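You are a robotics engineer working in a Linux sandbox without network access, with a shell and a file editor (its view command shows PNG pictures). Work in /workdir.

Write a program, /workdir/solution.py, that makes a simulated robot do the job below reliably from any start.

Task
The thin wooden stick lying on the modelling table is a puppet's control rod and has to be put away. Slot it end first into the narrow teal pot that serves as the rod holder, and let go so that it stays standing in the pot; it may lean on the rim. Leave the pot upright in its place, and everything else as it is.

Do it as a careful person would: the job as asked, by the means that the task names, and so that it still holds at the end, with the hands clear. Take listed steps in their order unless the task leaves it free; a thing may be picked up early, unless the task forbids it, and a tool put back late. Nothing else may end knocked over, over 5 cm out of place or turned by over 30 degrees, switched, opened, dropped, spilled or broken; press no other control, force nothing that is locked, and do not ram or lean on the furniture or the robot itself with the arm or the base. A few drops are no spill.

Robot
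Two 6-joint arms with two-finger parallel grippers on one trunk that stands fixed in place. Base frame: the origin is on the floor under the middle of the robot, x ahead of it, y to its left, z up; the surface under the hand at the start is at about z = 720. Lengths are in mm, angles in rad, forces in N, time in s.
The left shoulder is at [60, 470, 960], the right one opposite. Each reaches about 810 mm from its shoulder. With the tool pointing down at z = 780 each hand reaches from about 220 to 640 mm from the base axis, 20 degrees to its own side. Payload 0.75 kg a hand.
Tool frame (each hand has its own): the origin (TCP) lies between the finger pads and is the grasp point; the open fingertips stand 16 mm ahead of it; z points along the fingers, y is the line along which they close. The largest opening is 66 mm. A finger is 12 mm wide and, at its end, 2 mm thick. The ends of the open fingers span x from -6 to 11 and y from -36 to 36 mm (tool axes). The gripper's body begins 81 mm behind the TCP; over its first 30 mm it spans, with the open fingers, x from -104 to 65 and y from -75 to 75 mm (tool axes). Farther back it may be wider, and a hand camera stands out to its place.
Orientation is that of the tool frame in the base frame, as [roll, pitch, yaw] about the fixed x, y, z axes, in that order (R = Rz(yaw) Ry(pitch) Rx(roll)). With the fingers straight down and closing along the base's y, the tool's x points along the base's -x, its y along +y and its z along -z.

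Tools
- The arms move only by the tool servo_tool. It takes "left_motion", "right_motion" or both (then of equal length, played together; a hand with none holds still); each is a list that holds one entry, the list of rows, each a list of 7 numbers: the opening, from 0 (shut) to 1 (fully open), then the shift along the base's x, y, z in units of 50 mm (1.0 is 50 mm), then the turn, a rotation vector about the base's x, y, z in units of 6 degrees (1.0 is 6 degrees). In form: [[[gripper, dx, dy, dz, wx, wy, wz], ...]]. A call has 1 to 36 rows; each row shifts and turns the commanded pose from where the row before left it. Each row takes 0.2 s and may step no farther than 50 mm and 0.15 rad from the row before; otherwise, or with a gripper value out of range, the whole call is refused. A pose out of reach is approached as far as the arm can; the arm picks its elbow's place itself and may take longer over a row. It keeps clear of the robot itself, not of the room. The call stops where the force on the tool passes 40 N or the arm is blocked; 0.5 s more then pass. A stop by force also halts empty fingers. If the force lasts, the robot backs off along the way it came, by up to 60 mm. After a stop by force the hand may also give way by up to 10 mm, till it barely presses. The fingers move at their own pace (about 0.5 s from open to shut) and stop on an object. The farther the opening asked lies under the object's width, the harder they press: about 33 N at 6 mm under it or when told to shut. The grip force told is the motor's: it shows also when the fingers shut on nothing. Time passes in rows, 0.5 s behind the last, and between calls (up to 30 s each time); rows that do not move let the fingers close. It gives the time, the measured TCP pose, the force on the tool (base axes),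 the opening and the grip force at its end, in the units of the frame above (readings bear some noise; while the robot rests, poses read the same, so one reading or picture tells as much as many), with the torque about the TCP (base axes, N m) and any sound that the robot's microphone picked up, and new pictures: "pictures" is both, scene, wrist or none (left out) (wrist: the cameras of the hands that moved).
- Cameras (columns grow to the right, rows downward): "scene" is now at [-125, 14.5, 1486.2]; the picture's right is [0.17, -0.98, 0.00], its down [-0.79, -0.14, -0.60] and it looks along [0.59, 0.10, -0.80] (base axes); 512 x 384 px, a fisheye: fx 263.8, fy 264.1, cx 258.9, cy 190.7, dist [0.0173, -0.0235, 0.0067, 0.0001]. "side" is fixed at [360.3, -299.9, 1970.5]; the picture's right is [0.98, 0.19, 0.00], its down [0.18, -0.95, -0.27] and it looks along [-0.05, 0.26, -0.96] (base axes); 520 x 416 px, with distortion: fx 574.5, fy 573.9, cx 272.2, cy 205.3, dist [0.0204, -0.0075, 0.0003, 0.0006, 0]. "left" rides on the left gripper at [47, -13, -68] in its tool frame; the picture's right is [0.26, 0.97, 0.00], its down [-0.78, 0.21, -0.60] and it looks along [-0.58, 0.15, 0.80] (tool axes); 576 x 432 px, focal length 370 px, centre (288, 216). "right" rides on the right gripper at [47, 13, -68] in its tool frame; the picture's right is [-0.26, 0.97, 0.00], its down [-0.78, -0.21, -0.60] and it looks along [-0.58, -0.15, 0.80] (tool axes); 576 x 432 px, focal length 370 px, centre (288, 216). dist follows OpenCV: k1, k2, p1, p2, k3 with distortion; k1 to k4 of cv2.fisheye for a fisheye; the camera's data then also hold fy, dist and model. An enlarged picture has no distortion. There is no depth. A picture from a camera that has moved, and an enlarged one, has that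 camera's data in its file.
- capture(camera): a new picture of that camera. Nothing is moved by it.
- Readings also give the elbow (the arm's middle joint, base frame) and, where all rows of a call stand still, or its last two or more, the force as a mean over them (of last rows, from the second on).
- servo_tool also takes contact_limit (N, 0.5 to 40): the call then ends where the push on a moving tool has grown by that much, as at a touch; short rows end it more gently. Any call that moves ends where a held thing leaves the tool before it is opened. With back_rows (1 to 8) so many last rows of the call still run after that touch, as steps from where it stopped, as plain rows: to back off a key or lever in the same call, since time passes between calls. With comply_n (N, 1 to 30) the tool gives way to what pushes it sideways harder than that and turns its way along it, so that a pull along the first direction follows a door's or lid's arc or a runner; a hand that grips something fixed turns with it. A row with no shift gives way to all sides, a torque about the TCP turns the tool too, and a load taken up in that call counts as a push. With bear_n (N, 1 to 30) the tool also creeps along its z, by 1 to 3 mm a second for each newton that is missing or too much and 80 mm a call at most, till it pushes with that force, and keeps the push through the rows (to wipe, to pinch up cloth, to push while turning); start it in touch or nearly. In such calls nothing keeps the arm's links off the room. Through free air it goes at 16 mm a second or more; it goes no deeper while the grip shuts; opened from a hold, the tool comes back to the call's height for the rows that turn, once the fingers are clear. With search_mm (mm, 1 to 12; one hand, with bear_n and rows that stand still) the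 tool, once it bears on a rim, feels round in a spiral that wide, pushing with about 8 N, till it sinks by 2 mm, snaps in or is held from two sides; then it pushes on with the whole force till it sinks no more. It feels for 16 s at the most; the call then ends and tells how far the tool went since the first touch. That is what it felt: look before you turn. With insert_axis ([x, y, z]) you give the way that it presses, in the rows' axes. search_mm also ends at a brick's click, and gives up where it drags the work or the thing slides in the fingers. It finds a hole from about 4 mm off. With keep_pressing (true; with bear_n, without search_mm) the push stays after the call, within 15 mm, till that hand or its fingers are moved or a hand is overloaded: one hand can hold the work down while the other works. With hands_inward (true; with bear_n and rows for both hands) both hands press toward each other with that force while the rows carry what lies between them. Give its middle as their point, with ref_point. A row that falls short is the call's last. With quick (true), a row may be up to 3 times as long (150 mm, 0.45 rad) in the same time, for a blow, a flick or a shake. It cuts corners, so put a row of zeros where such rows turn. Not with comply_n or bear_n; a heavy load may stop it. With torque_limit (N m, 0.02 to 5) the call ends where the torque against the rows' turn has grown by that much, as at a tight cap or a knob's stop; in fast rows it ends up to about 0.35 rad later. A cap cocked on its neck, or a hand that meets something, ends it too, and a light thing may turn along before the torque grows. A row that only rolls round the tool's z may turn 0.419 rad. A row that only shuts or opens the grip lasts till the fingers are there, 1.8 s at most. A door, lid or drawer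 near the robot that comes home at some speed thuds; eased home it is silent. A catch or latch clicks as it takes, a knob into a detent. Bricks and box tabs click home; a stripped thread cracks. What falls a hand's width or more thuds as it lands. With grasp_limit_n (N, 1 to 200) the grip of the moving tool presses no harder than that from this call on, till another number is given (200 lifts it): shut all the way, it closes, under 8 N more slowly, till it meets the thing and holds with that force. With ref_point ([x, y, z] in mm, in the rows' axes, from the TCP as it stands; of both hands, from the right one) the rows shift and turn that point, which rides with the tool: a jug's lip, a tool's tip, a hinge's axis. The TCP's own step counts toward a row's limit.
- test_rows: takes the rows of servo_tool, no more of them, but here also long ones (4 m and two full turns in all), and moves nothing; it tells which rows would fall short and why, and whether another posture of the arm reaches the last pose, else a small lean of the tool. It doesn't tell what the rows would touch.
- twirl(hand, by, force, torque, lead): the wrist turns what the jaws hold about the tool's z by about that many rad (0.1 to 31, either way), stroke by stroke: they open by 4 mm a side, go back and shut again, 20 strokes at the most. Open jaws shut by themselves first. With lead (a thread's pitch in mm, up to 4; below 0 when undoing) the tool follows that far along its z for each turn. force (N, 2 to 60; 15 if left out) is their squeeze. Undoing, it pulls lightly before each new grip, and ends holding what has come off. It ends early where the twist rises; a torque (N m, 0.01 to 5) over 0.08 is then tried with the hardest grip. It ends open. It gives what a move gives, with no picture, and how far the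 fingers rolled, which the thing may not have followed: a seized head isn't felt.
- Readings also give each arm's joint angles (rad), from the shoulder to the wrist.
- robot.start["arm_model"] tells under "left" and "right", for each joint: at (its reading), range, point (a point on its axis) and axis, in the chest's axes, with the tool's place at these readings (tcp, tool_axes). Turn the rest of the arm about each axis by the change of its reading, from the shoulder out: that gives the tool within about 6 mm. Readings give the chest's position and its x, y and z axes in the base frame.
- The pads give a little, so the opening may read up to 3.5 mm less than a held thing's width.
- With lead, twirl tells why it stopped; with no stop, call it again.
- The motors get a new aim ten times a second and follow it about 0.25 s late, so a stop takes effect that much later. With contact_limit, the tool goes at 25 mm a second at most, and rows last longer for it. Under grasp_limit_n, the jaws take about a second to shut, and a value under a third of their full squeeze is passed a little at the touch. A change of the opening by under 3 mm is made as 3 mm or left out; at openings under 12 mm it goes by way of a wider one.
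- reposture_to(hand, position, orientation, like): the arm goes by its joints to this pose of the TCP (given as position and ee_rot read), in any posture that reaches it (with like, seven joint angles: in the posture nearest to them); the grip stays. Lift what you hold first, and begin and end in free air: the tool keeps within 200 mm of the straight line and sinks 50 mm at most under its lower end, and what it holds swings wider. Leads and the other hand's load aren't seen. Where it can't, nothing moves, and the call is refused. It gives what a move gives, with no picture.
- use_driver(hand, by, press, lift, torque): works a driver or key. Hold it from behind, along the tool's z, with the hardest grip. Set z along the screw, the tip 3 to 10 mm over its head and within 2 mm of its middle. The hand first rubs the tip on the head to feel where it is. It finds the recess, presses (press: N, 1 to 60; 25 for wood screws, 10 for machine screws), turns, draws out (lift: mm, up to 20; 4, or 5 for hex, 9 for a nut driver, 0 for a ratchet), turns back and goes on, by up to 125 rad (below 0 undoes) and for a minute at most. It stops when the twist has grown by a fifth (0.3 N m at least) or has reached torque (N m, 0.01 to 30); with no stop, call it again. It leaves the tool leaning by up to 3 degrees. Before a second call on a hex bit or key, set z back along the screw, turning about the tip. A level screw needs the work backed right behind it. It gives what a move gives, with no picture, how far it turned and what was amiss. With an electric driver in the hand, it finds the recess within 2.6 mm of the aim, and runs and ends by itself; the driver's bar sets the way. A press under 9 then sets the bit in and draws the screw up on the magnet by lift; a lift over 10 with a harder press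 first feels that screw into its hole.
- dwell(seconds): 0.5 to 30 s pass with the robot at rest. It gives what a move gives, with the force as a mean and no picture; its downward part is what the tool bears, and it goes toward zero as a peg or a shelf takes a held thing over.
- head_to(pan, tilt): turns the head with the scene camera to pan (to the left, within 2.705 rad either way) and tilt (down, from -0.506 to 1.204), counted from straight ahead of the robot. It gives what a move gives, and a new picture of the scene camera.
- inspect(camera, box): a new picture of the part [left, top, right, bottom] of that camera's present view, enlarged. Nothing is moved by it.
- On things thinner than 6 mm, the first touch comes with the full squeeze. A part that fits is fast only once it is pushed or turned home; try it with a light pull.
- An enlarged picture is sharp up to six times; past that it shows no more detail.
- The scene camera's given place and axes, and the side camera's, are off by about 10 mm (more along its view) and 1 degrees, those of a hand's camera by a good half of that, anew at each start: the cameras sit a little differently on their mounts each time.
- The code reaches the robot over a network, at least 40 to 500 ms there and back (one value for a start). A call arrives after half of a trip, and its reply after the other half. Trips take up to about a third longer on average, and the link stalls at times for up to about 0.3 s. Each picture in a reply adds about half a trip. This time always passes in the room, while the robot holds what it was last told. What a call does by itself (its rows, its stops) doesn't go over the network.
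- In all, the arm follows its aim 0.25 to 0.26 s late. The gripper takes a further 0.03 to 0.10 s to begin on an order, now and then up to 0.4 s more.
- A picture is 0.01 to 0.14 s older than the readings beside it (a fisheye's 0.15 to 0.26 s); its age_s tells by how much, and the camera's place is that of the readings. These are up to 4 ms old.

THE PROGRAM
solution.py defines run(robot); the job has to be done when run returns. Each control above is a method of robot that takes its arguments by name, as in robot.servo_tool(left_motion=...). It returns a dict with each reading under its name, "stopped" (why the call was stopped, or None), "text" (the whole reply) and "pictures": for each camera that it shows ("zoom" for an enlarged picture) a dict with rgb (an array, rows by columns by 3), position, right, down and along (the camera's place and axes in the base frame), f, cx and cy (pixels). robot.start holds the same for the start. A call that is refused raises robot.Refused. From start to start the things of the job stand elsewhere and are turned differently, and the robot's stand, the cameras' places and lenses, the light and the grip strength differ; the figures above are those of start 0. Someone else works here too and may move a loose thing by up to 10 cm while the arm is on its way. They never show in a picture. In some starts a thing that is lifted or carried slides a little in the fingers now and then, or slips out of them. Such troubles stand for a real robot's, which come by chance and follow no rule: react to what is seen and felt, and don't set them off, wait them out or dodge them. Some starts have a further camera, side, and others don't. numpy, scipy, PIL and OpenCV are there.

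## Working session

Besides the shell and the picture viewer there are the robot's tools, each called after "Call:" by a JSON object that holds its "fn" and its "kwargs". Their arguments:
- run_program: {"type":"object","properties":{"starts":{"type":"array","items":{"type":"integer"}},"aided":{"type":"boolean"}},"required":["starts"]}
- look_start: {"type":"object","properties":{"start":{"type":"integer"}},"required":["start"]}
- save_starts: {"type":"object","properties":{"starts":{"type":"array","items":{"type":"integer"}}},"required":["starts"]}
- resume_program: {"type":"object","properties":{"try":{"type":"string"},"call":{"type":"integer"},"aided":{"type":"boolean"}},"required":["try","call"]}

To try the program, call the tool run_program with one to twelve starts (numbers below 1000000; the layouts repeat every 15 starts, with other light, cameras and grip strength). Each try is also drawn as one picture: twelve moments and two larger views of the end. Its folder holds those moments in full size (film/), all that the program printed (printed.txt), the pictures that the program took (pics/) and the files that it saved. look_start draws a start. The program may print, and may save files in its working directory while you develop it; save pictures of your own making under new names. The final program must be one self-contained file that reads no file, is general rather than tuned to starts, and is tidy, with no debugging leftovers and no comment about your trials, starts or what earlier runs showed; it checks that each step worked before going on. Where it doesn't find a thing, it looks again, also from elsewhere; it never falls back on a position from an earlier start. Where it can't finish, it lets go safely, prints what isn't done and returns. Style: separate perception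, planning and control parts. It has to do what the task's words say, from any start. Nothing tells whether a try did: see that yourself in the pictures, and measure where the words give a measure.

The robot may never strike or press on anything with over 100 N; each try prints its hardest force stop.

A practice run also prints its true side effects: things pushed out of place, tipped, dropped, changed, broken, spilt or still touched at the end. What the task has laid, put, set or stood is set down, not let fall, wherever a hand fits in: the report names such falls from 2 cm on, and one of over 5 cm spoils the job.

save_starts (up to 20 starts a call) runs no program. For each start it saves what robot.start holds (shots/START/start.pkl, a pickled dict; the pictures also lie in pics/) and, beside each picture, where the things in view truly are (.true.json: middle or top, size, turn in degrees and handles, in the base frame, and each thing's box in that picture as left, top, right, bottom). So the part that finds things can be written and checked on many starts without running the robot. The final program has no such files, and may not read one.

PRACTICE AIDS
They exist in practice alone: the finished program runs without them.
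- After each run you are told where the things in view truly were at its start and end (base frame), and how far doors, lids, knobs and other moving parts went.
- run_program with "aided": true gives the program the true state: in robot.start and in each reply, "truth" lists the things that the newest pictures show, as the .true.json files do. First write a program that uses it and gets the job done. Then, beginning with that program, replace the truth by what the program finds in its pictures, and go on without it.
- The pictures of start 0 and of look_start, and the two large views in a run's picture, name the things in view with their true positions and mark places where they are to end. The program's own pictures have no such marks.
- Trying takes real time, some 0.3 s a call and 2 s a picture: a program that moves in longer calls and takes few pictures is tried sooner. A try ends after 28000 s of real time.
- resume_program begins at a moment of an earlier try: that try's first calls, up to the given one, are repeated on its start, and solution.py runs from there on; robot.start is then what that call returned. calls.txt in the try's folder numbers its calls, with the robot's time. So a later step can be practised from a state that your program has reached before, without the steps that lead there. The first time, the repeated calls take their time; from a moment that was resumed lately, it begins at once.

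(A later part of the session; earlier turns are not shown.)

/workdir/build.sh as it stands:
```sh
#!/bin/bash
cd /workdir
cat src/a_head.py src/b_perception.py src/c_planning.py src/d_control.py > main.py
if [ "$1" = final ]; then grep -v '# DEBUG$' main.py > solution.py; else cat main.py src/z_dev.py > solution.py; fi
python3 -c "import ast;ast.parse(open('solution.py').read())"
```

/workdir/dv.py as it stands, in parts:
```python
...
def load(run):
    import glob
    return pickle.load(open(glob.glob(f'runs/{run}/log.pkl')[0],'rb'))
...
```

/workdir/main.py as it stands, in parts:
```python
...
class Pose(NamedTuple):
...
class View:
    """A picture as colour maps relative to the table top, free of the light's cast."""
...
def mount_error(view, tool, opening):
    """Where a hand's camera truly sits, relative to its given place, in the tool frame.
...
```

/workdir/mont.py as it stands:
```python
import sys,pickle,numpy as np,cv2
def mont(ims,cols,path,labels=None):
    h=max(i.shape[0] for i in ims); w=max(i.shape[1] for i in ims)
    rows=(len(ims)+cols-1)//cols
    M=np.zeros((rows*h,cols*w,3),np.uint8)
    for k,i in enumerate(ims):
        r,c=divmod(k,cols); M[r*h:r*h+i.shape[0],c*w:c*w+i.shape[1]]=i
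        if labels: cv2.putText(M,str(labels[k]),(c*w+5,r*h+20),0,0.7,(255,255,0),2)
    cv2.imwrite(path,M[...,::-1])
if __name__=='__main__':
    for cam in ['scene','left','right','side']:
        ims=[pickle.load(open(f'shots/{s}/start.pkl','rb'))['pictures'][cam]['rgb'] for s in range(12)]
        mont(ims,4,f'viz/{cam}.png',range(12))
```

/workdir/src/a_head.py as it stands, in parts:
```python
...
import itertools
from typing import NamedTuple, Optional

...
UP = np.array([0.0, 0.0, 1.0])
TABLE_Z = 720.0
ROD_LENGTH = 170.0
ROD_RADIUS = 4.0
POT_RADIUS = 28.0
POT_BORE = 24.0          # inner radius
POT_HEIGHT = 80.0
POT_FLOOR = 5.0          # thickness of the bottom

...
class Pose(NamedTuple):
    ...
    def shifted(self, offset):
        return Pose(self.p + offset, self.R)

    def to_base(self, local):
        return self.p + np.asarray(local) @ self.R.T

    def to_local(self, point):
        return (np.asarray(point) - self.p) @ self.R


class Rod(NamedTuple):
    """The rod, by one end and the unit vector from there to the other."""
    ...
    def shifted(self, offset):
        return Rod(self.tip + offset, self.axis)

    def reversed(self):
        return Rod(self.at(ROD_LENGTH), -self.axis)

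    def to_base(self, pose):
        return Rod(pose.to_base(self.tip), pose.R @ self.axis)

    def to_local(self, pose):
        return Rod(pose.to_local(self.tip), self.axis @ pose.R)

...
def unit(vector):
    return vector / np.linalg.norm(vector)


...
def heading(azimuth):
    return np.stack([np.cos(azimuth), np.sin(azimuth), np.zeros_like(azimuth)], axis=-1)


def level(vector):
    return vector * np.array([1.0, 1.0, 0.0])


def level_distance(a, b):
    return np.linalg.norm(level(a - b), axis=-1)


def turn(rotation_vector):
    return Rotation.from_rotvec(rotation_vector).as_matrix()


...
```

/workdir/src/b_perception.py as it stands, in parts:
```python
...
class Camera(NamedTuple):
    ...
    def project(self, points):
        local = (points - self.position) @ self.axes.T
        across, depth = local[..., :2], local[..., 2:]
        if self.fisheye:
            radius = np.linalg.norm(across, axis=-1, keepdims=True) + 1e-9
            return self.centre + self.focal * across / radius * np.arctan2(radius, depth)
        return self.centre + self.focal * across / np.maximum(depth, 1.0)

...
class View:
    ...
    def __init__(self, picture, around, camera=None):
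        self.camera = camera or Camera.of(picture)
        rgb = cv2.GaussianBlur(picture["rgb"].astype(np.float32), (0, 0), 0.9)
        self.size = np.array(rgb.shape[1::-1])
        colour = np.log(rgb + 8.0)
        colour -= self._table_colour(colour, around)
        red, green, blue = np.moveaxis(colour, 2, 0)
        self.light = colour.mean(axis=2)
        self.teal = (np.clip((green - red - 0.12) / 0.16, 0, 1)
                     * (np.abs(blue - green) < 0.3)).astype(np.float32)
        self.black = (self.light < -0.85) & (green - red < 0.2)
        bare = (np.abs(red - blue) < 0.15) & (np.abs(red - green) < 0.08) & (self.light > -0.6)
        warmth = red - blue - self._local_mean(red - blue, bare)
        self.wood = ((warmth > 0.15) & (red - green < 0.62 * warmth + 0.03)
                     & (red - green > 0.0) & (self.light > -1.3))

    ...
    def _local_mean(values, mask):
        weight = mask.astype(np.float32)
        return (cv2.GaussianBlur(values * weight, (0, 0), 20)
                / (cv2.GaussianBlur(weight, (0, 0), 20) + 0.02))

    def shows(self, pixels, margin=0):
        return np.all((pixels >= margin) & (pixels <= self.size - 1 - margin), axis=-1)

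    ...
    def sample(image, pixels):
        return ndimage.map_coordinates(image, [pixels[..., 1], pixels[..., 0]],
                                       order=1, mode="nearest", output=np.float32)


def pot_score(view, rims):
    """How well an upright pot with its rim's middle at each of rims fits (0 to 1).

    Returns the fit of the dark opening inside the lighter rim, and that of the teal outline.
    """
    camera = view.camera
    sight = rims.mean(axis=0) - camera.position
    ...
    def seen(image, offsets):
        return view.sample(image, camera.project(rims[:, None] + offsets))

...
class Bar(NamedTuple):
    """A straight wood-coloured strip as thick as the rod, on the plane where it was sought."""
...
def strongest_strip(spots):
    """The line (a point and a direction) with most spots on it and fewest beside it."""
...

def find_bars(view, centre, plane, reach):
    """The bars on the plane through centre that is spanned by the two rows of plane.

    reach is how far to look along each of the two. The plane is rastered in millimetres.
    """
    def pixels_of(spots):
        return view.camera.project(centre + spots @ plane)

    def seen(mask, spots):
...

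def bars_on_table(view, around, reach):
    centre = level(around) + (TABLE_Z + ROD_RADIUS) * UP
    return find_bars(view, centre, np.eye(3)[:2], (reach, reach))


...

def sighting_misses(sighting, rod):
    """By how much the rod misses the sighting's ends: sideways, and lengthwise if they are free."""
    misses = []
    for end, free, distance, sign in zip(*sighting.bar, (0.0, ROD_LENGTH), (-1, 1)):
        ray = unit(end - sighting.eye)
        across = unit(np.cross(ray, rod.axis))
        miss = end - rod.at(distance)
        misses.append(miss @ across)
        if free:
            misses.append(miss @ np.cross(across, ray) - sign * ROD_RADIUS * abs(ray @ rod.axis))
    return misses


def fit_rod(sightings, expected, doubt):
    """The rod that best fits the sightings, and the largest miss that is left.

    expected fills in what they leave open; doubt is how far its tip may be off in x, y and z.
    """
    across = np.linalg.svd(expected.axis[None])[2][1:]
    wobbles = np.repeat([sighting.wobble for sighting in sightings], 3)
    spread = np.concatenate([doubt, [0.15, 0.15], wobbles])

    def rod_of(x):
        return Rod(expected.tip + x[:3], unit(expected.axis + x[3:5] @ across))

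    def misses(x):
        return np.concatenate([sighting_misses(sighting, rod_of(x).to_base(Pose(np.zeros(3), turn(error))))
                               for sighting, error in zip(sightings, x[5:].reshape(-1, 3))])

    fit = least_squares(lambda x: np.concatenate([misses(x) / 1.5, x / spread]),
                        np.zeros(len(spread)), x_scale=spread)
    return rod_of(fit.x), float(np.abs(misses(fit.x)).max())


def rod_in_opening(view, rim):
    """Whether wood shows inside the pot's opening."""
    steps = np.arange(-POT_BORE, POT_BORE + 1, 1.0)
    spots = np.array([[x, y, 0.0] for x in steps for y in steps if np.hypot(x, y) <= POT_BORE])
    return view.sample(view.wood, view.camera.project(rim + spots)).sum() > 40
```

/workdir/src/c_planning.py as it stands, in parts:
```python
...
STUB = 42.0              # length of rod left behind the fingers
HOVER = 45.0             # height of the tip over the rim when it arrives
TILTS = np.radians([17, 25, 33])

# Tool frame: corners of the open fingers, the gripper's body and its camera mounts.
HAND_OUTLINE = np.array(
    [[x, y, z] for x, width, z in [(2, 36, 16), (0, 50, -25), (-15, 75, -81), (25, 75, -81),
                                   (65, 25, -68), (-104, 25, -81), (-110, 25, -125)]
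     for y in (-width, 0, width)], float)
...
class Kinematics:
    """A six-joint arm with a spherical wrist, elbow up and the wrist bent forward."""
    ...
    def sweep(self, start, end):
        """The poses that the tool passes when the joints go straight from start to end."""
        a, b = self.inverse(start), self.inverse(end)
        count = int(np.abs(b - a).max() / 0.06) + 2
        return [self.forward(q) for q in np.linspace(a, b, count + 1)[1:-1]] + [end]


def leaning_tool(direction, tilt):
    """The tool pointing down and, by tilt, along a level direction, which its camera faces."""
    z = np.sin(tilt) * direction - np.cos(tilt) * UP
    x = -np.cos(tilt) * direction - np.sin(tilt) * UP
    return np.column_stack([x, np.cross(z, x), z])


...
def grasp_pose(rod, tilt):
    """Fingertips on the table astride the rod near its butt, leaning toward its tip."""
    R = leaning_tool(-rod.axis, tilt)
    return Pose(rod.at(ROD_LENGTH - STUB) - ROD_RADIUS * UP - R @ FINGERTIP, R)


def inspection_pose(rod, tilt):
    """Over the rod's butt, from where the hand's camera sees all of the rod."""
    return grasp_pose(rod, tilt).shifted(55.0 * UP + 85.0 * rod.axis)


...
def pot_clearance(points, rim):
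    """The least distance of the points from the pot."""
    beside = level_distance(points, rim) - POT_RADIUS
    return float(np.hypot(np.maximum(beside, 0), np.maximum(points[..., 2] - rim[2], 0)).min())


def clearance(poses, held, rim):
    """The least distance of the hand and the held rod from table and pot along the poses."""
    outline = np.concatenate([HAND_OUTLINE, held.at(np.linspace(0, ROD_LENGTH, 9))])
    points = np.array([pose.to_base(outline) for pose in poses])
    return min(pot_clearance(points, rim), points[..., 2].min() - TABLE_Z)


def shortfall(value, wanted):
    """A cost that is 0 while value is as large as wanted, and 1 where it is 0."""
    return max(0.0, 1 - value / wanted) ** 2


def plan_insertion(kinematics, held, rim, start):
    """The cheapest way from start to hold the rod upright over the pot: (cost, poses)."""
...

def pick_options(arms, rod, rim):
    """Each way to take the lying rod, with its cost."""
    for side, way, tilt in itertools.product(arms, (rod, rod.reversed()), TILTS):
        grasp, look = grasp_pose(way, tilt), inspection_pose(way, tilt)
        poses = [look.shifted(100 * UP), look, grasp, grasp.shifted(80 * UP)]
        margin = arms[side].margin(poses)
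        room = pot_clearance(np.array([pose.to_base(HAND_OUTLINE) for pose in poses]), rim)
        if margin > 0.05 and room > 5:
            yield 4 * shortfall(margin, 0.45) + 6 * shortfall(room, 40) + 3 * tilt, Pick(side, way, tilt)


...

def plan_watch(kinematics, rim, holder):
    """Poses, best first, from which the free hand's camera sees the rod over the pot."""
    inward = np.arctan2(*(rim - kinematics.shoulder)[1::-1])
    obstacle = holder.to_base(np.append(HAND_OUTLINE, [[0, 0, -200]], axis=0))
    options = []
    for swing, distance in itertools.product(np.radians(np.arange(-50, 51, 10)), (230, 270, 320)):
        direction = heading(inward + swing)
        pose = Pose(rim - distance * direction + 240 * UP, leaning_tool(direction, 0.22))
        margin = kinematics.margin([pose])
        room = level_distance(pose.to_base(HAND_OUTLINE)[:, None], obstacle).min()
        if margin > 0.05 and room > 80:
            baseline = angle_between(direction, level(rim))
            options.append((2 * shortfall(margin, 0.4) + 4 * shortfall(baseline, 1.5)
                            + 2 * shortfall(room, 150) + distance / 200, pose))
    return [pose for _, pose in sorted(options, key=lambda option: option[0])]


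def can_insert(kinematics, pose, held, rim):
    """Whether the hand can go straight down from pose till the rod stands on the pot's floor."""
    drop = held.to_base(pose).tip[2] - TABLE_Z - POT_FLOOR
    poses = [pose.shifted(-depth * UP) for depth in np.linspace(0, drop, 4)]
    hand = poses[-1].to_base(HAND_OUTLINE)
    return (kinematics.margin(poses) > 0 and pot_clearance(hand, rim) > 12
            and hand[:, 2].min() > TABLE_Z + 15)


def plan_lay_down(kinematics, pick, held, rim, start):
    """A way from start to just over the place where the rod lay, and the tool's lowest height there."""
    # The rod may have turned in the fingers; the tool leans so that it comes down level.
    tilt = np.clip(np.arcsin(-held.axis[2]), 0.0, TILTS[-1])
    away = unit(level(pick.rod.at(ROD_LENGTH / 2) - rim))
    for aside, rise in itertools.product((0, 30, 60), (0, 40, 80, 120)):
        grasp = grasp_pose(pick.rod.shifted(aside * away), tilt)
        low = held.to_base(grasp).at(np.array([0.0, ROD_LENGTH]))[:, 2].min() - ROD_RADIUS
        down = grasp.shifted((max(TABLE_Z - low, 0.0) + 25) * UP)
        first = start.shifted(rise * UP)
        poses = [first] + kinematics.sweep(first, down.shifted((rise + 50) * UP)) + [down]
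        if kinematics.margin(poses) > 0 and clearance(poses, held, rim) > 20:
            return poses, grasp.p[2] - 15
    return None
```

```bash
cd /workdir && grep -A32 -m1 'tip \[1.33 1.27' runs/005_start14/trace.txt | cut -c1-170; echo; for s in 3 5 9; do tail -32 runs/005_start$s/trace.txt | head -24 | cut -c1-150; echo; done
```

```text
measure [array([1, 1]), array([0, 1])] tip [1.33 1.27 8.3 ] axis [-0.03 -0.01  1.  ] miss 0.6 change [1.33 1.24 1.5 ] rim [561.77 192.58 800.  ]
   #45 l n2 d[ -1.  -1. -15.] -> [547.9, 187.2, 912.2] F[2.5, -0.4, 6.2] w6.6 
   #46 l n2 d[ -1.  -1. -15.] -> [546.5, 186.2, 896.4] F[-0.2, -0.2, 4.5] w6.6 
   #47 l n1 d[ 0. -0. -3.] -> [546.4, 186.0, 893.0] F[0.4, -0.3, 6.5] w6.6 
   #48 inspect scene | stick [557.0, 179.0, 850.0] yaw -140.0 tilt 178 z [765.0, 935.0] pot [554.0, 175.0]
   #49 capture right | stick [557.0, 179.0, 850.0] yaw -140.0 tilt 178 z [765.0, 935.0] pot [554.0, 175.0]
measure [array([0, 1]), array([0, 1])] tip [  2.24   2.19 -23.21] axis [-0.07 -0.02  1.  ] miss 0.3 change [2.96 1.89 2.04] rim [561.84 192.49 800.  ]
   #50 l n2 d[ -2.  -2. -15.] -> [545.6, 185.1, 879.5] F[3.1, -0.2, 5.2] w6.6 
   #51 l n2 d[ -1.  -1. -15.] -> [543.4, 184.2, 862.5] F[-4.2, 2.2, 6.9] w6.6 
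   #52 l n1 d[ 1. -1. -7.] -> [542.3, 184.1, 853.4] F[-6.6, 3.1, 7.1] w6.6 
   #53 inspect scene | stick [553.0, 178.0, 810.0] yaw -140.0 tilt 178 z [725.0, 895.0] pot [554.0, 175.0]
   #54 capture right | stick [553.0, 178.0, 810.0] yaw -140.0 tilt 178 z [725.0, 895.0] pot [554.0, 175.0]
measure [array([0, 1]), array([0, 1])] tip [  0.83   1.9  -65.44] axis [-0.06 -0.02  1.  ] miss 0.4 change [ 3.49  1.13 -2.55] rim [561.88 192.4  800.  ]
   #55 l n1 d[ 0.  0. -3.] -> [542.1, 183.9, 852.8] F[-9.3, 3.5, 8.7] w6.6 
   #56 l n1 d[ 0.  0. -3.] -> [543.6, 182.9, 852.4] F[-9.1, 3.6, 9.6] w6.6 
   #57 l n1 d[0. 0. 8.] -> [543.2, 182.5, 852.4] F[-3.2, 0.6, -0.1] w6.6 
touched True [  2.43  -1.11 -66.43]
   #58 inspect scene | stick [554.0, 176.0, 809.0] yaw -138.0 tilt 178 z [724.0, 894.0] pot [554.0, 175.0]
   #59 capture right | stick [554.0, 176.0, 809.0] yaw -138.0 tilt 178 z [724.0, 894.0] pot [554.0, 175.0]
measure [array([0, 1]), array([0, 1])] tip [  2.16   1.09 -66.47] axis [-0.06 -0.03  1.  ] miss 0.3 change [-0.38  2.5  -0.04] rim [561.77 192.7  800.  ]
   #60 l n3 d[0. 0. 0.] -> [542.9, 183.4, 849.3] F[3.2, -1.7, -3.2] w65.7 
   #61 l n6 d[-56.  77.  50.] -> [487.4, 257.3, 894.7] F[11.0, -3.6, -9.1] w65.7 
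   #62 l n2 d[ 0.  0. 65.] -> [486.1, 258.8, 957.6] F[-1.2, -0.3, -8.8] w65.7 
   #63 l n34 d[-156.   80.   62.] -> [333.0, 337.1, 1027.5] F[1.5, 0.8, -7.7] w65.7 
   #64 r n19 d[-136. -221.  -19.] -> [331.9, -332.8, 1021.8] F[11.8, 7.8, 4.9] w66.0 
   #65 head_to  | stick [573.0, 180.0, 801.0] yaw -119.0 tilt 152 z [723.0, 879.0] pot [554.0, 175.0]
   #66 inspect scene | stick [573.0, 180.0, 801.0] yaw -119.0 tilt 152 z [723.0, 879.0] pot [554.0, 175.0]
   #67 inspect scene | stick [573.0, 180.0, 801.0] yaw -119.0 tilt 152 z [723.0, 879.0] pot [554.0, 175.0]
Done: the rod stands in the pot.

   #47 inspect scene | stick [558.0, -104.0, 886.0] yaw 168.0 tilt 4 z [800.0, 971.0] pot [552.0, -101.0]
   #48 capture left | stick [558.0, -104.0, 885.0] yaw 168.0 tilt 4 z [800.0, 971.0] pot [552.0, -101.0]
measure [array([1, 1]), array([0, 0])] tip [ 0.96 -1.37  6.08] axis [ 0.02 -0.02  1.  ] miss 0.1 change [ 0.8  -0.26 -2.49] rim [ 555.69 -111.35  800.
   #49 r n2 d[ -1.   1. -15.] -> [543.0, -101.1, 914.1] F[3.2, 0.2, 5.6] w6.4 
   #50 r n2 d[  0.   1. -15.] -> [542.6, -100.0, 899.2] F[1.5, 0.1, 5.2] w6.4 
   #51 inspect scene | stick [557.0, -102.0, 855.0] yaw 168.0 tilt 4 z [769.0, 940.0] pot [552.0, -101.0]
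   #52 capture left | stick [557.0, -102.0, 854.0] yaw 168.0 tilt 4 z [769.0, 940.0] pot [552.0, -101.0]
measure [array([0, 1]), array([0, 1])] tip [  0.47   0.08 -24.72] axis [ 0.04 -0.01  1.  ] miss 0.1 change [ 1.16 -0.37 -0.41] rim [ 555.41 -111.78  8
   #53 r n2 d[ -0.  -0. -15.] -> [541.8, -99.8, 882.1] F[-2.5, -2.4, 5.5] w6.4 
   #54 r n2 d[  1.   0. -15.] -> [540.7, -100.1, 865.2] F[-9.7, -5.4, 6.5] w6.4 
   #55 inspect scene | stick [554.0, -103.0, 820.0] yaw 168.0 tilt 4 z [735.0, 905.0] pot [552.0, -101.0]
   #56 capture left | stick [554.0, -103.0, 820.0] yaw 168.0 tilt 4 z [735.0, 905.0] pot [552.0, -101.0]
measure [array([0, 1]), array([0, 1])] tip [ -1.42  -1.45 -61.69] axis [ 0.04 -0.01  1.  ] miss 0.1 change [ 1.13 -0.75 -2.9 ] rim [ 555.36 -111.65  8
   #57 r n1 d[ 0.  0. -3.] -> [540.7, -100.0, 861.2] F[-9.8, -7.2, 6.2] w6.4 
   #58 r n1 d[ 0.  0. -3.] -> [541.1, -100.2, 859.1] F[-6.6, -4.4, 6.6] w6.4 
   #59 r n1 d[ 0.  0. -3.] -> [540.8, -100.1, 855.3] F[-7.2, -5.4, 7.0] w6.4 
   #60 r n1 d[ 0.  0. -3.] -> [541.0, -99.9, 854.4] F[-10.5, -5.7, 7.7] w6.4 
   #61 r n1 d[ 0.  0. -3.] -> [541.0, -99.4, 854.4] F[-10.4, -5.3, 8.9] w6.4 
   #62 r n1 d[0. 0. 8.] -> [540.5, -99.1, 854.1] F[-3.0, -1.8, 0.0] w6.4 
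touched True [ -1.26   0.72 -72.86]
   #63 inspect scene | stick [555.0, -102.0, 809.0] yaw 168.0 tilt 4 z [724.0, 894.0] pot [552.0, -101.0]
   #64 capture left | stick [555.0, -102.0, 809.0] yaw 168.0 tilt 4 z [724.0, 894.0] pot [552.0, -101.0]
measure [array([0, 1]), array([0, 1])] tip [ -0.54  -1.34 -73.51] axis [ 0.03 -0.    1.  ] miss 0.2 change [ 0.91 -2.   -0.65] rim [ 555.55 -111.58  8
   #65 r n3 d[0. 0. 0.] -> [539.6, -99.0, 853.1] F[-1.7, -1.7, 0.1] w66.0 

   #39 r n2 d[ -0.  -1. -15.] -> [539.6, -66.0, 920.4] F[3.5, 2.2, 5.6] w6.3 
   #40 r n2 d[  1.  -1. -15.] -> [539.1, -66.3, 905.2] F[4.0, 3.6, 5.0] w6.3 
   #41 r n1 d[ 1. -1. -4.] -> [539.3, -67.7, 899.4] F[-1.4, -0.5, 6.5] w6.3 
   #42 inspect scene | stick [551.0, -64.0, 854.0] yaw 132.0 tilt 4 z [768.0, 939.0] pot [557.0, -66.0]
   #43 capture left | stick [551.0, -64.0, 853.0] yaw 132.0 tilt 4 z [768.0, 938.0] pot [557.0, -66.0]
measure [array([0, 1]), array([0, 1])] tip [ -2.92  -2.45 -29.9 ] axis [-0.04  0.06  1.  ] miss 0.3 change [-0.65 -1.61 -2.86] rim [541.05 -79.17 800.
   #44 r n2 d[  2.   2. -15.] -> [539.4, -68.5, 879.6] F[-14.4, -8.1, 6.5] w6.3 
   #45 r n1 d[  3.   3. -11.] -> [543.0, -66.0, 868.9] F[-13.1, -8.1, 6.3] w6.3 
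   #46 inspect scene | stick [554.0, -63.0, 823.0] yaw 132.0 tilt 4 z [738.0, 908.0] pot [557.0, -66.0]
   #47 capture left | stick [554.0, -62.0, 823.0] yaw 132.0 tilt 4 z [738.0, 908.0] pot [557.0, -66.0]
measure [array([0, 1]), array([0, 1])] tip [ -0.13  -2.79 -61.6 ] axis [-0.02  0.07  1.  ] miss 0.3 change [ 0.37 -0.83 -1.33] rim [540.94 -78.89 800.
   #48 r n1 d[ 0.  0. -3.] -> [542.7, -65.2, 866.3] F[-10.3, -7.0, 6.9] w6.3 
   #49 r n1 d[ 0.  0. -3.] -> [542.6, -65.2, 863.7] F[-12.6, -7.6, 6.7] w6.3 
   #50 r n1 d[ 0.  0. -3.] -> [543.1, -64.8, 859.7] F[-14.0, -7.7, 7.7] w6.3 
   #51 r n1 d[ 0.  0. -3.] -> [543.7, -65.2, 857.6] F[-9.0, -5.3, 7.0] w6.3 
   #52 r n1 d[ 0.  0. -3.] -> [543.8, -65.3, 855.1] F[-9.0, -5.7, 7.1] w6.3 
   #53 r n1 d[ 0.  0. -3.] -> [544.2, -65.1, 855.1] F[-7.5, -5.3, 8.1] w6.3 
   #54 r n1 d[ 0.  0. -3.] -> [544.6, -64.9, 855.1] F[-11.8, -7.9, 8.8] w6.3 
   #55 r n1 d[0. 0. 9.] -> [544.0, -64.2, 854.8] F[-6.2, -2.9, 1.6] w6.3 
touched True [  1.55   0.45 -75.88]
   #56 inspect scene | stick [555.0, -61.0, 809.0] yaw 131.0 tilt 4 z [724.0, 894.0] pot [557.0, -66.0]
   #57 capture left | stick [555.0, -61.0, 809.0] yaw 131.0 tilt 4 z [724.0, 894.0] pot [557.0, -66.0]
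measure [array([0, 1]), array([0, 1])] tip [  0.92  -2.19 -75.26] axis [-0.02  0.08  1.  ] miss 0.5 change [-1.63 -2.47  0.62] rim [539.94 -78.73 800.
   #58 r n3 d[0. 0. 0.] -> [543.9, -64.2, 854.2] F[4.0, 1.8, 0.4] w66.0 

measure [array([0, 1]), array([0, 1])] tip [-4.66 -1.94  5.9 ] axis [-0.05  0.04  1.  ] miss 0.3 change [-4.33 -1.81 -3.16] rim [634.83  31.52 800.  ]
   #60 r n2 d[  3.   1. -15.] -> [607.0, 33.0, 910.6] F[-16.6, -14.3, 7.1] w6.2 
   #61 r n1 d[ 5.  2. -6.] -> [610.5, 36.9, 904.4] F[-19.6, -14.5, 7.0] w6.2 
   #62 inspect scene | stick [607.0, 55.0, 856.0] yaw 81.0 tilt 2 z [771.0, 941.0] pot [612.0, 52.0]
   #63 capture left | stick [607.0, 55.0, 856.0] yaw 81.0 tilt 2 z [771.0, 941.0] pot [612.0, 52.0]
measure [array([0, 1]), array([0, 1])] tip [ -2.31   0.35 -26.75] axis [-0.04  0.05  1.  ] miss 0.2 change [ 0.2  -1.39 -2.07] rim [634.56  31.21 800.
   #64 r n2 d[  2.  -0. -15.] -> [611.2, 37.1, 889.4] F[-16.8, -13.6, 8.9] w6.2 
   #65 r n2 d[  1.  -0. -15.] -> [612.4, 36.9, 874.3] F[-17.9, -14.4, 9.3] w6.2 
   #66 r n1 d[ 0. -0. -4.] -> [613.0, 37.3, 870.5] F[-18.2, -14.1, 10.0] w6.2 
   #67 inspect scene | stick [608.0, 55.0, 821.0] yaw 82.0 tilt 2 z [736.0, 906.0] pot [612.0, 52.0]
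   #68 capture left | stick [608.0, 55.0, 821.0] yaw 82.0 tilt 2 z [736.0, 906.0] pot [612.0, 52.0]
measure [array([0, 1]), array([0, 1])] tip [ -0.74  -0.94 -62.36] axis [-0.03  0.06  1.  ] miss 0.1 change [-1.16 -1.16 -1.67] rim [634.06  31.53 800.
   #69 r n1 d[ 0.  0. -3.] -> [613.5, 37.7, 866.8] F[-18.4, -14.7, 10.4] w6.2 
   #70 r n1 d[ 0.  0. -3.] -> [613.4, 37.5, 864.7] F[-15.5, -12.8, 9.3] w6.2 
   #71 r n1 d[ 0.  0. -3.] -> [613.7, 37.3, 860.6] F[-17.9, -14.0, 9.7] w6.2 
   #72 r n1 d[ 0.  0. -3.] -> [613.9, 37.3, 858.5] F[-16.4, -14.4, 9.9] w6.2 
   #73 r n1 d[ 0.  0. -3.] -> [613.9, 37.5, 858.5] F[-14.2, -11.4, 10.2] w6.2 
   #74 r n1 d[ 0.  0. -3.] -> [614.2, 37.5, 858.6] F[-10.3, -6.8, 9.3] w6.2 
   #75 r n1 d[0. 0. 9.] -> [613.7, 37.8, 858.4] F[-7.6, -5.0, 3.9] w6.2 
touched True [  0.1    0.44 -74.48]
   #76 inspect scene | stick [608.0, 56.0, 809.0] yaw 82.0 tilt 2 z [724.0, 894.0] pot [612.0, 52.0]
   #77 capture left | stick [608.0, 56.0, 809.0] yaw 82.0 tilt 2 z [724.0, 894.0] pot [612.0, 52.0]
measure [array([0, 1]), array([0, 1])] tip [ -0.44  -0.41 -76.18] axis [-0.03  0.05  1.  ] miss 0.3 change [ 0.05 -0.56 -1.71] rim [634.65  31.82 800.
   #78 r n3 d[0. 0. 0.] -> [613.6, 37.6, 858.0] F[1.9, 2.6, 1.4] w66.1 
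```

```bash
cd /workdir && cat > k10.py <<'EOF'
from dv import *
import glob
def pose(r,s): return Pose(np.array(r[s+'_position']),Rotation.from_euler('xyz',r[s+'_ee_rot']).as_matrix())
for d in sorted(glob.glob('runs/00[45]*')):
    start,log=load(d[5:])
    for s in('left','right'):
        out=[mount_error(View(start['pictures'][s],np.array([450,0,720.])),pose(start,s),start[s+'_grip_width'])]
        last=start
        for name,kw,r in log:
            if name=='servo_tool' and s+'_motion' in kw: last=r
            if name=='capture' and kw['camera']==s and last[s+'_grip_width']>63 and len(out)<4:
                out.append(mount_error(View(r['pictures'][s],np.array([450,0,720.])),pose(last,s),last[s+'_grip_width']))
        print(d[5:],s,[None if o is None else o.round(1).tolist() for o in out])
EOF
python3 k10.py
```

```text
004_start0 left [[-8.0, 3.4, 3.5], [-7.5, 3.7, 2.9]]
004_start0 right [[-0.9, -0.2, -1.9], [0.5, -0.7, -2.2], [1.1, -0.6, -1.8], [1.2, -0.7, -1.8]]
004_start1 left [[4.2, 1.2, -1.4], [6.0, 0.9, -2.2]]
004_start1 right [[-14.1, 0.0, 13.5], [-13.2, -0.6, 13.0], [-12.6, -0.7, 13.3], [-12.4, -0.9, 13.1]]
004_start2 left [[0.4, 0.4, -0.4], [1.2, 1.4, -1.0], [1.6, 1.6, -0.5], [2.0, 1.6, -0.7]]
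004_start2 right [[-6.1, 1.6, 8.7], [-5.6, 2.1, 7.7]]
005_start10 left [[-5.5, -3.1, -1.3], [-5.6, -3.4, -1.6], [-5.0, -3.5, -1.3], [-4.2, -3.3, -1.5]]
005_start10 right [[-0.5, 0.9, -0.9], [-1.1, 0.7, -1.5]]
005_start11 left [[1.8, -1.3, 1.1], [2.7, -0.7, 0.5], [3.0, -0.8, 0.6], [3.2, -0.8, 0.5]]
005_start11 right [[3.1, 6.0, -9.2], [4.0, 6.6, -9.7]]
005_start12 left [[2.6, 0.6, 0.5], [3.3, 0.9, 0.5], [3.4, 0.3, 0.9], [3.6, 0.7, 0.7]]
005_start12 right [[3.6, 1.2, -5.3], [4.0, 1.3, -6.5]]
005_start13 left [[2.9, -1.9, 2.2], [3.4, -1.1, 2.4], [3.4, -1.5, 2.6], [3.2, -2.3, 2.5]]
005_start13 right [[-5.6, 0.2, 3.8], [-4.0, 0.3, 2.1]]
005_start14 left [[1.6, 6.6, 3.5], [2.7, 7.1, 2.9]]
005_start14 right [[-0.4, -0.7, -1.7], [1.6, -0.0, -2.6], [2.0, -0.0, -2.5], [2.6, -0.1, -2.2]]
005_start3 left [[-9.5, 5.8, 2.6], [-9.0, 6.6, 2.3], [-8.7, 6.7, 2.4], [-8.5, 6.6, 2.4]]
005_start3 right [[-4.4, -6.7, 3.1], [-3.4, -6.1, 2.8], [-3.7, -6.1, 3.1]]
005_start4 left [[0.6, -3.1, 3.2], [-0.6, -2.3, 3.2], [-0.3, -2.7, 3.5], [-0.2, -3.2, 3.8]]
005_start4 right [[8.3, 9.2, -3.1], [7.9, 9.5, -3.7]]
005_start5 left [[3.1, 0.4, -1.3], [4.4, 0.5, -1.6], [6.5, 1.0, -3.5], [6.9, 1.0, -3.4]]
005_start5 right [[-2.2, -1.3, 6.0], [-1.0, -1.6, 5.4]]
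005_start6 left [[-6.9, -4.4, 5.7], [-6.5, -6.2, 5.6], [-6.2, -6.4, 5.7], [-6.1, -6.5, 5.8]]
005_start6 right [[3.5, -6.0, 5.4], [3.3, -6.8, 5.1], [3.2, -7.4, 5.2]]
005_start7 left [[2.6, 2.1, -2.0], [4.2, 2.1, -2.7], [4.4, 1.9, -2.6], [4.6, 1.7, -2.6]]
005_start7 right [[1.4, 0.7, -0.4], [1.9, -0.5, -1.6], [2.4, -0.3, -1.2]]
005_start8 left [[3.1, 1.7, 4.5], [2.0, 2.2, 4.2], [2.4, 2.0, 4.5], [2.4, 1.6, 4.9]]
005_start8 right [[-11.6, -3.3, 13.3], [-11.9, -2.7, 13.2]]
005_start9 left [[2.0, -4.0, -2.0], [3.1, -5.4, -2.9], [3.2, -5.9, -3.1], [3.1, -6.1, -3.4]]
005_start9 right [[-7.1, -3.2, 14.2], [-7.2, -4.1, 13.8], [-6.8, -4.3, 14.3], [-7.0, -3.9, 13.6]]
```

```bash
cd /workdir && cp -r src src_v1 && python3 - <<'EOF'
import re
def sub(path, old, new):
    s=open(path).read()
    assert s.count(old)==1,(path,old[:60],s.count(old))
    open(path,'w').write(s.replace(old,new))
def between(path, a, b, new):
    s=open(path).read()
    i=s.index(a); j=s.index(b,i) if b else len(s)
    open(path,'w').write(s[:i]+new+s[j:])

A='src/a_head.py'
sub(A,'from typing import NamedTuple, Optional','from typing import NamedTuple')
sub(A,'POT_FLOOR = 5.0          # thickness of the bottom','POT_DEPTH = 75.0         # from the rim down to the floor inside')

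B='src/b_perception.py'
sub(B,'''        bare = (np.abs(red - blue) < 0.15) & (np.abs(red - green) < 0.08) & (self.light > -0.6)
        warmth = red - blue - self._local_mean(red - blue, bare)
''','''        self.bare = (np.abs(red - blue) < 0.15) & (np.abs(red - green) < 0.08) & (self.light > -0.6)
        warmth = red - blue - self._local_mean(red - blue, self.bare)
''')
sub(B,'''                                       order=1, mode="nearest", output=np.float32)
''','''                                       order=1, mode="nearest", output=np.float32)

    def at(self, image, points):
        return self.sample(image, self.camera.project(points))

    def clutter(self, points):
        """The share of these points of the table top that something covers."""
        return 1.0 - float(self.at(self.bare, points).mean())
''')
sub(B,'''        return view.sample(image, camera.project(rims[:, None] + offsets))''','''        return view.at(image, rims[:, None] + offsets)''')
between(B,'def find_bars(','def bars_on_table','''def rod_extent(filled, hidden):
    """The longest filled piece of a line with those that go on behind a finger: (first, last)."""
    labels, _ = ndimage.label(ndimage.binary_closing(filled, np.ones(6)))
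    pieces = [(piece.start, piece.stop - 1) for piece, in ndimage.find_objects(labels)
              if piece.stop - piece.start >= 6]
    first, last = max(pieces, key=lambda piece: piece[1] - piece[0], default=(0, 0))
    for start, end in sorted(pieces, key=lambda piece: abs(piece[0] - first)):
        gap = hidden[min(last, end) + 1:max(first, start)]
        span = max(last, end) - min(first, start)
        if len(gap) < 40 and (~gap).sum() < 8 and span < 1.12 * ROD_LENGTH:
            first, last = min(first, start), max(last, end)
    return first, last


def trace_strip(spots, is_hidden):
    """The two ends of the strongest strip among the spots (None if too short), and its spots."""
    origin, direction = strongest_strip(spots)
    for _ in range(3):
        beside = np.abs((spots - origin) @ [-direction[1], direction[0]]) <= 7.5
        along = np.round((spots - origin) @ direction).astype(int)
        steps = np.arange(along.min() - 6, along.max() + 7)
        widths = np.bincount(along[beside] - steps[0], minlength=len(steps)).astype(float)
        line = origin + np.outer(steps, direction)
        first, last = rod_extent(ndimage.uniform_filter1d(widths, 3) >= 3, is_hidden(line))
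        if last - first < 20:
            return None, beside
        members = beside & (along >= steps[first]) & (along <= steps[last])
        origin = spots[members].mean(axis=0)
        direction = np.linalg.svd(spots[members] - origin, full_matrices=False)[2][0]
    return origin + np.outer((line[[first, last]] - origin) @ direction, direction), members


def find_bars(view, centre, plane, reach):
    """The bars, strongest first, on the plane through centre that plane's two rows span.

    reach is how far to look along each of the two. The plane is rastered in millimetres.
    """
    def in_sight(spots):
        return view.shows(view.camera.project(centre + spots @ plane))

    def seen(mask, spots):
        return (view.at(mask, centre + spots @ plane) > 0.5) & in_sight(spots)

    raster = np.stack(np.meshgrid(*[np.arange(-r, r + 1.0) for r in reach], indexing="ij"), axis=-1)
    wood = seen(view.wood, raster).astype(np.uint8)
    disc = cv2.getStructuringElement(cv2.MORPH_ELLIPSE, (19, 19))
    bulky = cv2.dilate(cv2.morphologyEx(wood, cv2.MORPH_OPEN, disc), np.ones((5, 5), np.uint8))
    spots = raster[(wood > 0) & (bulky == 0)]
    for _ in range(8):
        if len(spots) < 80:
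            return
        ends, used = trace_strip(spots, lambda line: seen(view.black, line))
        spots = spots[~used]
        if ends is not None:
            beyond = ends[:, None] + np.multiply.outer([[-3, -5, -7], [3, 5, 7]],
                                                       unit(ends[1] - ends[0]))
            free = (in_sight(beyond) & (np.abs(beyond) < reach).all(axis=-1)
                    & ~seen(view.black, beyond) & ~seen(view.wood, beyond))
            yield Bar(centre + ends @ plane, free.all(axis=1))


''')
between(B,'def sighting_misses(',None,'''def sighting_misses(sighting, rod):
    """By how much the rod misses the sighting's ends: sideways, and lengthwise if they are free."""
    misses = []
    for end, free, distance, sign in zip(*sighting.bar, (0.0, ROD_LENGTH), (-1, 1)):
        ray = unit(end - sighting.eye)
        across = unit(np.cross(ray, rod.axis))
        miss = end - rod.at(distance)
        misses.append(miss @ across)
        if free:
            lengthwise = miss @ np.cross(across, ray) - sign * ROD_RADIUS * abs(ray @ rod.axis)
            # An end is easily mistaken, so one that is far off counts for little.
            misses.append(4 * np.sign(lengthwise) * np.sqrt(np.log1p((lengthwise / 4) ** 2)))
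    return misses


def fit_rod(sightings, expected, doubt):
    """The rod that best fits the sightings.

    expected fills in what they leave open; doubt is how far its tip may be off.
    """
    across = np.linalg.svd(expected.axis[None])[2][1:]
    wobbles = np.repeat([sighting.wobble for sighting in sightings], 3)
    spread = np.concatenate([[doubt] * 3, [0.15, 0.15], wobbles])

    def rod_of(x):
        return Rod(expected.tip + x[:3], unit(expected.axis + x[3:5] @ across))

    def residuals(x):
        misses = [sighting_misses(sighting, rod_of(x).to_base(Pose(np.zeros(3), turn(error))))
                  for sighting, error in zip(sightings, x[5:].reshape(-1, 3))]
        return np.concatenate([np.concatenate(misses) / 1.5, x / spread])

    return rod_of(least_squares(residuals, np.zeros(len(spread)), x_scale=spread).x)


def rod_stands_in_pot(view, rim):
    """Whether the rod comes out of the pot's opening, rather than lying across it or elsewhere."""
    steps = np.arange(-POT_BORE, POT_BORE + 1)
    opening = np.array([[x, y, 0.0] for x in steps for y in steps if np.hypot(x, y) <= POT_BORE])
    ring = (POT_RADIUS + 12) * heading(np.linspace(0, 2 * np.pi, 120, endpoint=False))
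    crossed = ring[view.at(view.wood, rim + ring) > 0.5]
    one_sided = len(crossed) < 3 or np.linalg.norm(crossed.mean(axis=0)) > 0.85 * POT_RADIUS + 8
    return one_sided and view.at(view.wood, rim + opening).sum() > 40
''')

C='src/c_planning.py'
sub(C,'TILTS = np.radians([17, 25, 33])\n','''TILTS = np.radians([0, 9, 17, 25, 33])       # how far the hand may lean when it takes the rod
BEST_TILT = TILTS[2]
DETOUR = 100.0           # cost of a grip from which the rod has to be laid down and taken anew
''')
between(C,'def pick_options(','def plan_watch','''def surroundings(rod, distances):
    """Points of the table top on both sides of the lying rod, at these distances from its tip."""
    offsets = np.outer([-36, -28, -20, -12, 12, 20, 28, 36], np.cross(rod.axis, UP))
    return rod.at(distances)[:, None] + offsets - ROD_RADIUS * UP


def pick_cost(arms, pick, rim, clutter):
    """The cost of taking the rod in this way and on into the pot; infinite if it can't be taken."""
    kinematics = arms[pick.side]
    grasp, look = grasp_pose(pick.rod, pick.tilt), inspection_pose(pick.rod, pick.tilt)
    poses = [look.shifted(100 * UP), look, grasp, grasp.shifted(80 * UP)]
    margin = kinematics.margin(poses)
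    room = pot_clearance(np.array([pose.to_base(HAND_OUTLINE) for pose in poses]), rim)
    if margin < 0.05 or room < 5:
        return np.inf
    insertion = plan_insertion(kinematics, pick.rod.to_local(grasp), rim, grasp.shifted(60 * UP))
    covered = clutter(surroundings(pick.rod, ROD_LENGTH - STUB + np.linspace(-20, 20, 9)))
    return (4 * shortfall(margin, 0.45) + 6 * shortfall(room, 40) + 6 * abs(pick.tilt - BEST_TILT)
            + 12 * covered ** 2 + (insertion[0] if insertion else DETOUR))


def plan_pick(arms, rod, rim, clutter):
    """The cheapest way to take the lying rod: (cost, pick)."""
    picks = itertools.starmap(Pick, itertools.product(arms, (rod, rod.reversed()), TILTS))
    return min(((pick_cost(arms, pick, rim, clutter), pick) for pick in picks),
               key=lambda plan: plan[0])


''')
sub(C,'held.to_base(pose).tip[2] - TABLE_Z - POT_FLOOR','held.to_base(pose).tip[2] - rim[2] + POT_DEPTH')
between(C,'def plan_lay_down(',None,'''def way_to_table(kinematics, held, rim, start, place):
    """Poses from start till the held rod is level just over this place; None if there are none."""
    # The rod may have turned in the fingers; the tool leans so that it comes down level.
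    R = leaning_tool(-place.axis, np.clip(np.arcsin(-held.axis[2]), -0.3, 0.8))
    down = Pose(place.at(ROD_LENGTH / 2) + 30 * UP - R @ held.at(ROD_LENGTH / 2), R)
    for rise in (0, 40, 80, 120):
        first = start.shifted(rise * UP)
        poses = [first] + kinematics.sweep(first, down.shifted((rise + 50) * UP)) + [down]
        if kinematics.margin(poses) > 0 and clearance(poses, held, rim) > 18:
            return poses
    return None


def plan_lay_down(arms, side, held, rim, clutter, start):
    """A way to a free place near the robot from where the rod is easily taken to the pot."""
    places = []
    for x, y, azimuth in itertools.product((350, 400), (-100, -40, 40, 100), np.arange(12) * np.pi / 6):
        axis = heading(azimuth)
        place = Rod(np.array([x, y, TABLE_Z + ROD_RADIUS]) - axis * ROD_LENGTH / 2, axis)
        around = surroundings(place, np.linspace(-20, ROD_LENGTH + 20, 22))
        if pot_clearance(around, rim) > 20 and clutter(around) < 0.25:
            places.append((abs(axis[0]) + abs(y) / 400, place))
    best = (DETOUR, None)
    for _, place in sorted(places, key=lambda option: option[0]):
        poses = way_to_table(arms[side], held, rim, start, place)
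        if poses:
            best = min(best, (plan_pick(arms, place, rim, clutter)[0], poses), key=lambda plan: plan[0])
        if best[0] < 6:
            break
    return best[1]
''')
EOF
cat > k8.py <<'EOF'
from dv import *
import time
from multiprocessing import Pool
start,log=load('005_start8')
arms={s:Kinematics(start,s) for s in('left','right')}
rng=np.random.default_rng(0)
cases=[]
while len(cases)<300:
    rim=np.array([rng.uniform(450,650),rng.uniform(-140,180),800])
    c=np.array([rng.uniform(280,540),rng.uniform(-250,150),724]);a=heading(rng.uniform(0,6.283))
    rod=Rod(c-85*a,a)
    if level_distance(rod.at(np.linspace(0,170,30)),rim).min()<32: continue
    cases.append((rod,rim))
free=lambda p:0.
def f(c):
    t=time.process_time();cost,p=plan_pick(arms,*c,free);t1=time.process_time();ld=None
    if cost<np.inf:
        g=grasp_pose(p.rod,p.tilt);held=p.rod.to_local(g)
        st=g.shifted(80*UP)
        if cost<DETOUR: st=plan_insertion(arms[p.side],held,c[1],g.shifted(60*UP))[1][-1]
        ld=plan_lay_down(arms,p.side,held,c[1],free,st) is not None
    return cost,p.tilt,ld,t1-t,time.process_time()-t1
with Pool(2) as P: res=P.map(f,cases)
R=np.array([r[0] for r in res]);print('direct',np.mean(R<DETOUR),'relay',np.mean((R>=DETOUR)&(R<np.inf)),np.percentile(R[R<DETOUR],[10,50,90,100]),'t',np.max([r[3] for r in res]),np.percentile([r[4] for r in res],[50,90,100]))
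print(np.unique(np.degrees([r[1] for r in res if r[0]<DETOUR]).round(),return_counts=True))
for c,r in zip(cases,res):
    if r[0]==np.inf or not r[2]: print(c[0].at(85)[:2].round(),round(np.degrees(np.arctan2(*c[0].axis[1::-1]))%180),c[1][:2].round(),round(r[0],1),r[2])
EOF
./build.sh; time python3 k8.py
```

```text
direct 0.9233333333333333 relay 0.06333333333333334 [0.73 1.91 4.49 7.32] t 0.34663772000000037 [0.13 0.15 0.18]
(array([ 0.,  9., 17., 25., 33.]), array([  2,  19, 228,  22,   6]))
[536. -79.] 123 [527.  41.] inf None
[506. -75.] 138 [517. -10.] inf None
[ 506. -121.] 174 [476. -57.] inf None
[537.  31.] 146 [519.  81.] inf None
real	0m31.539s
user	1m1.698s
sys	0m0.063s
```

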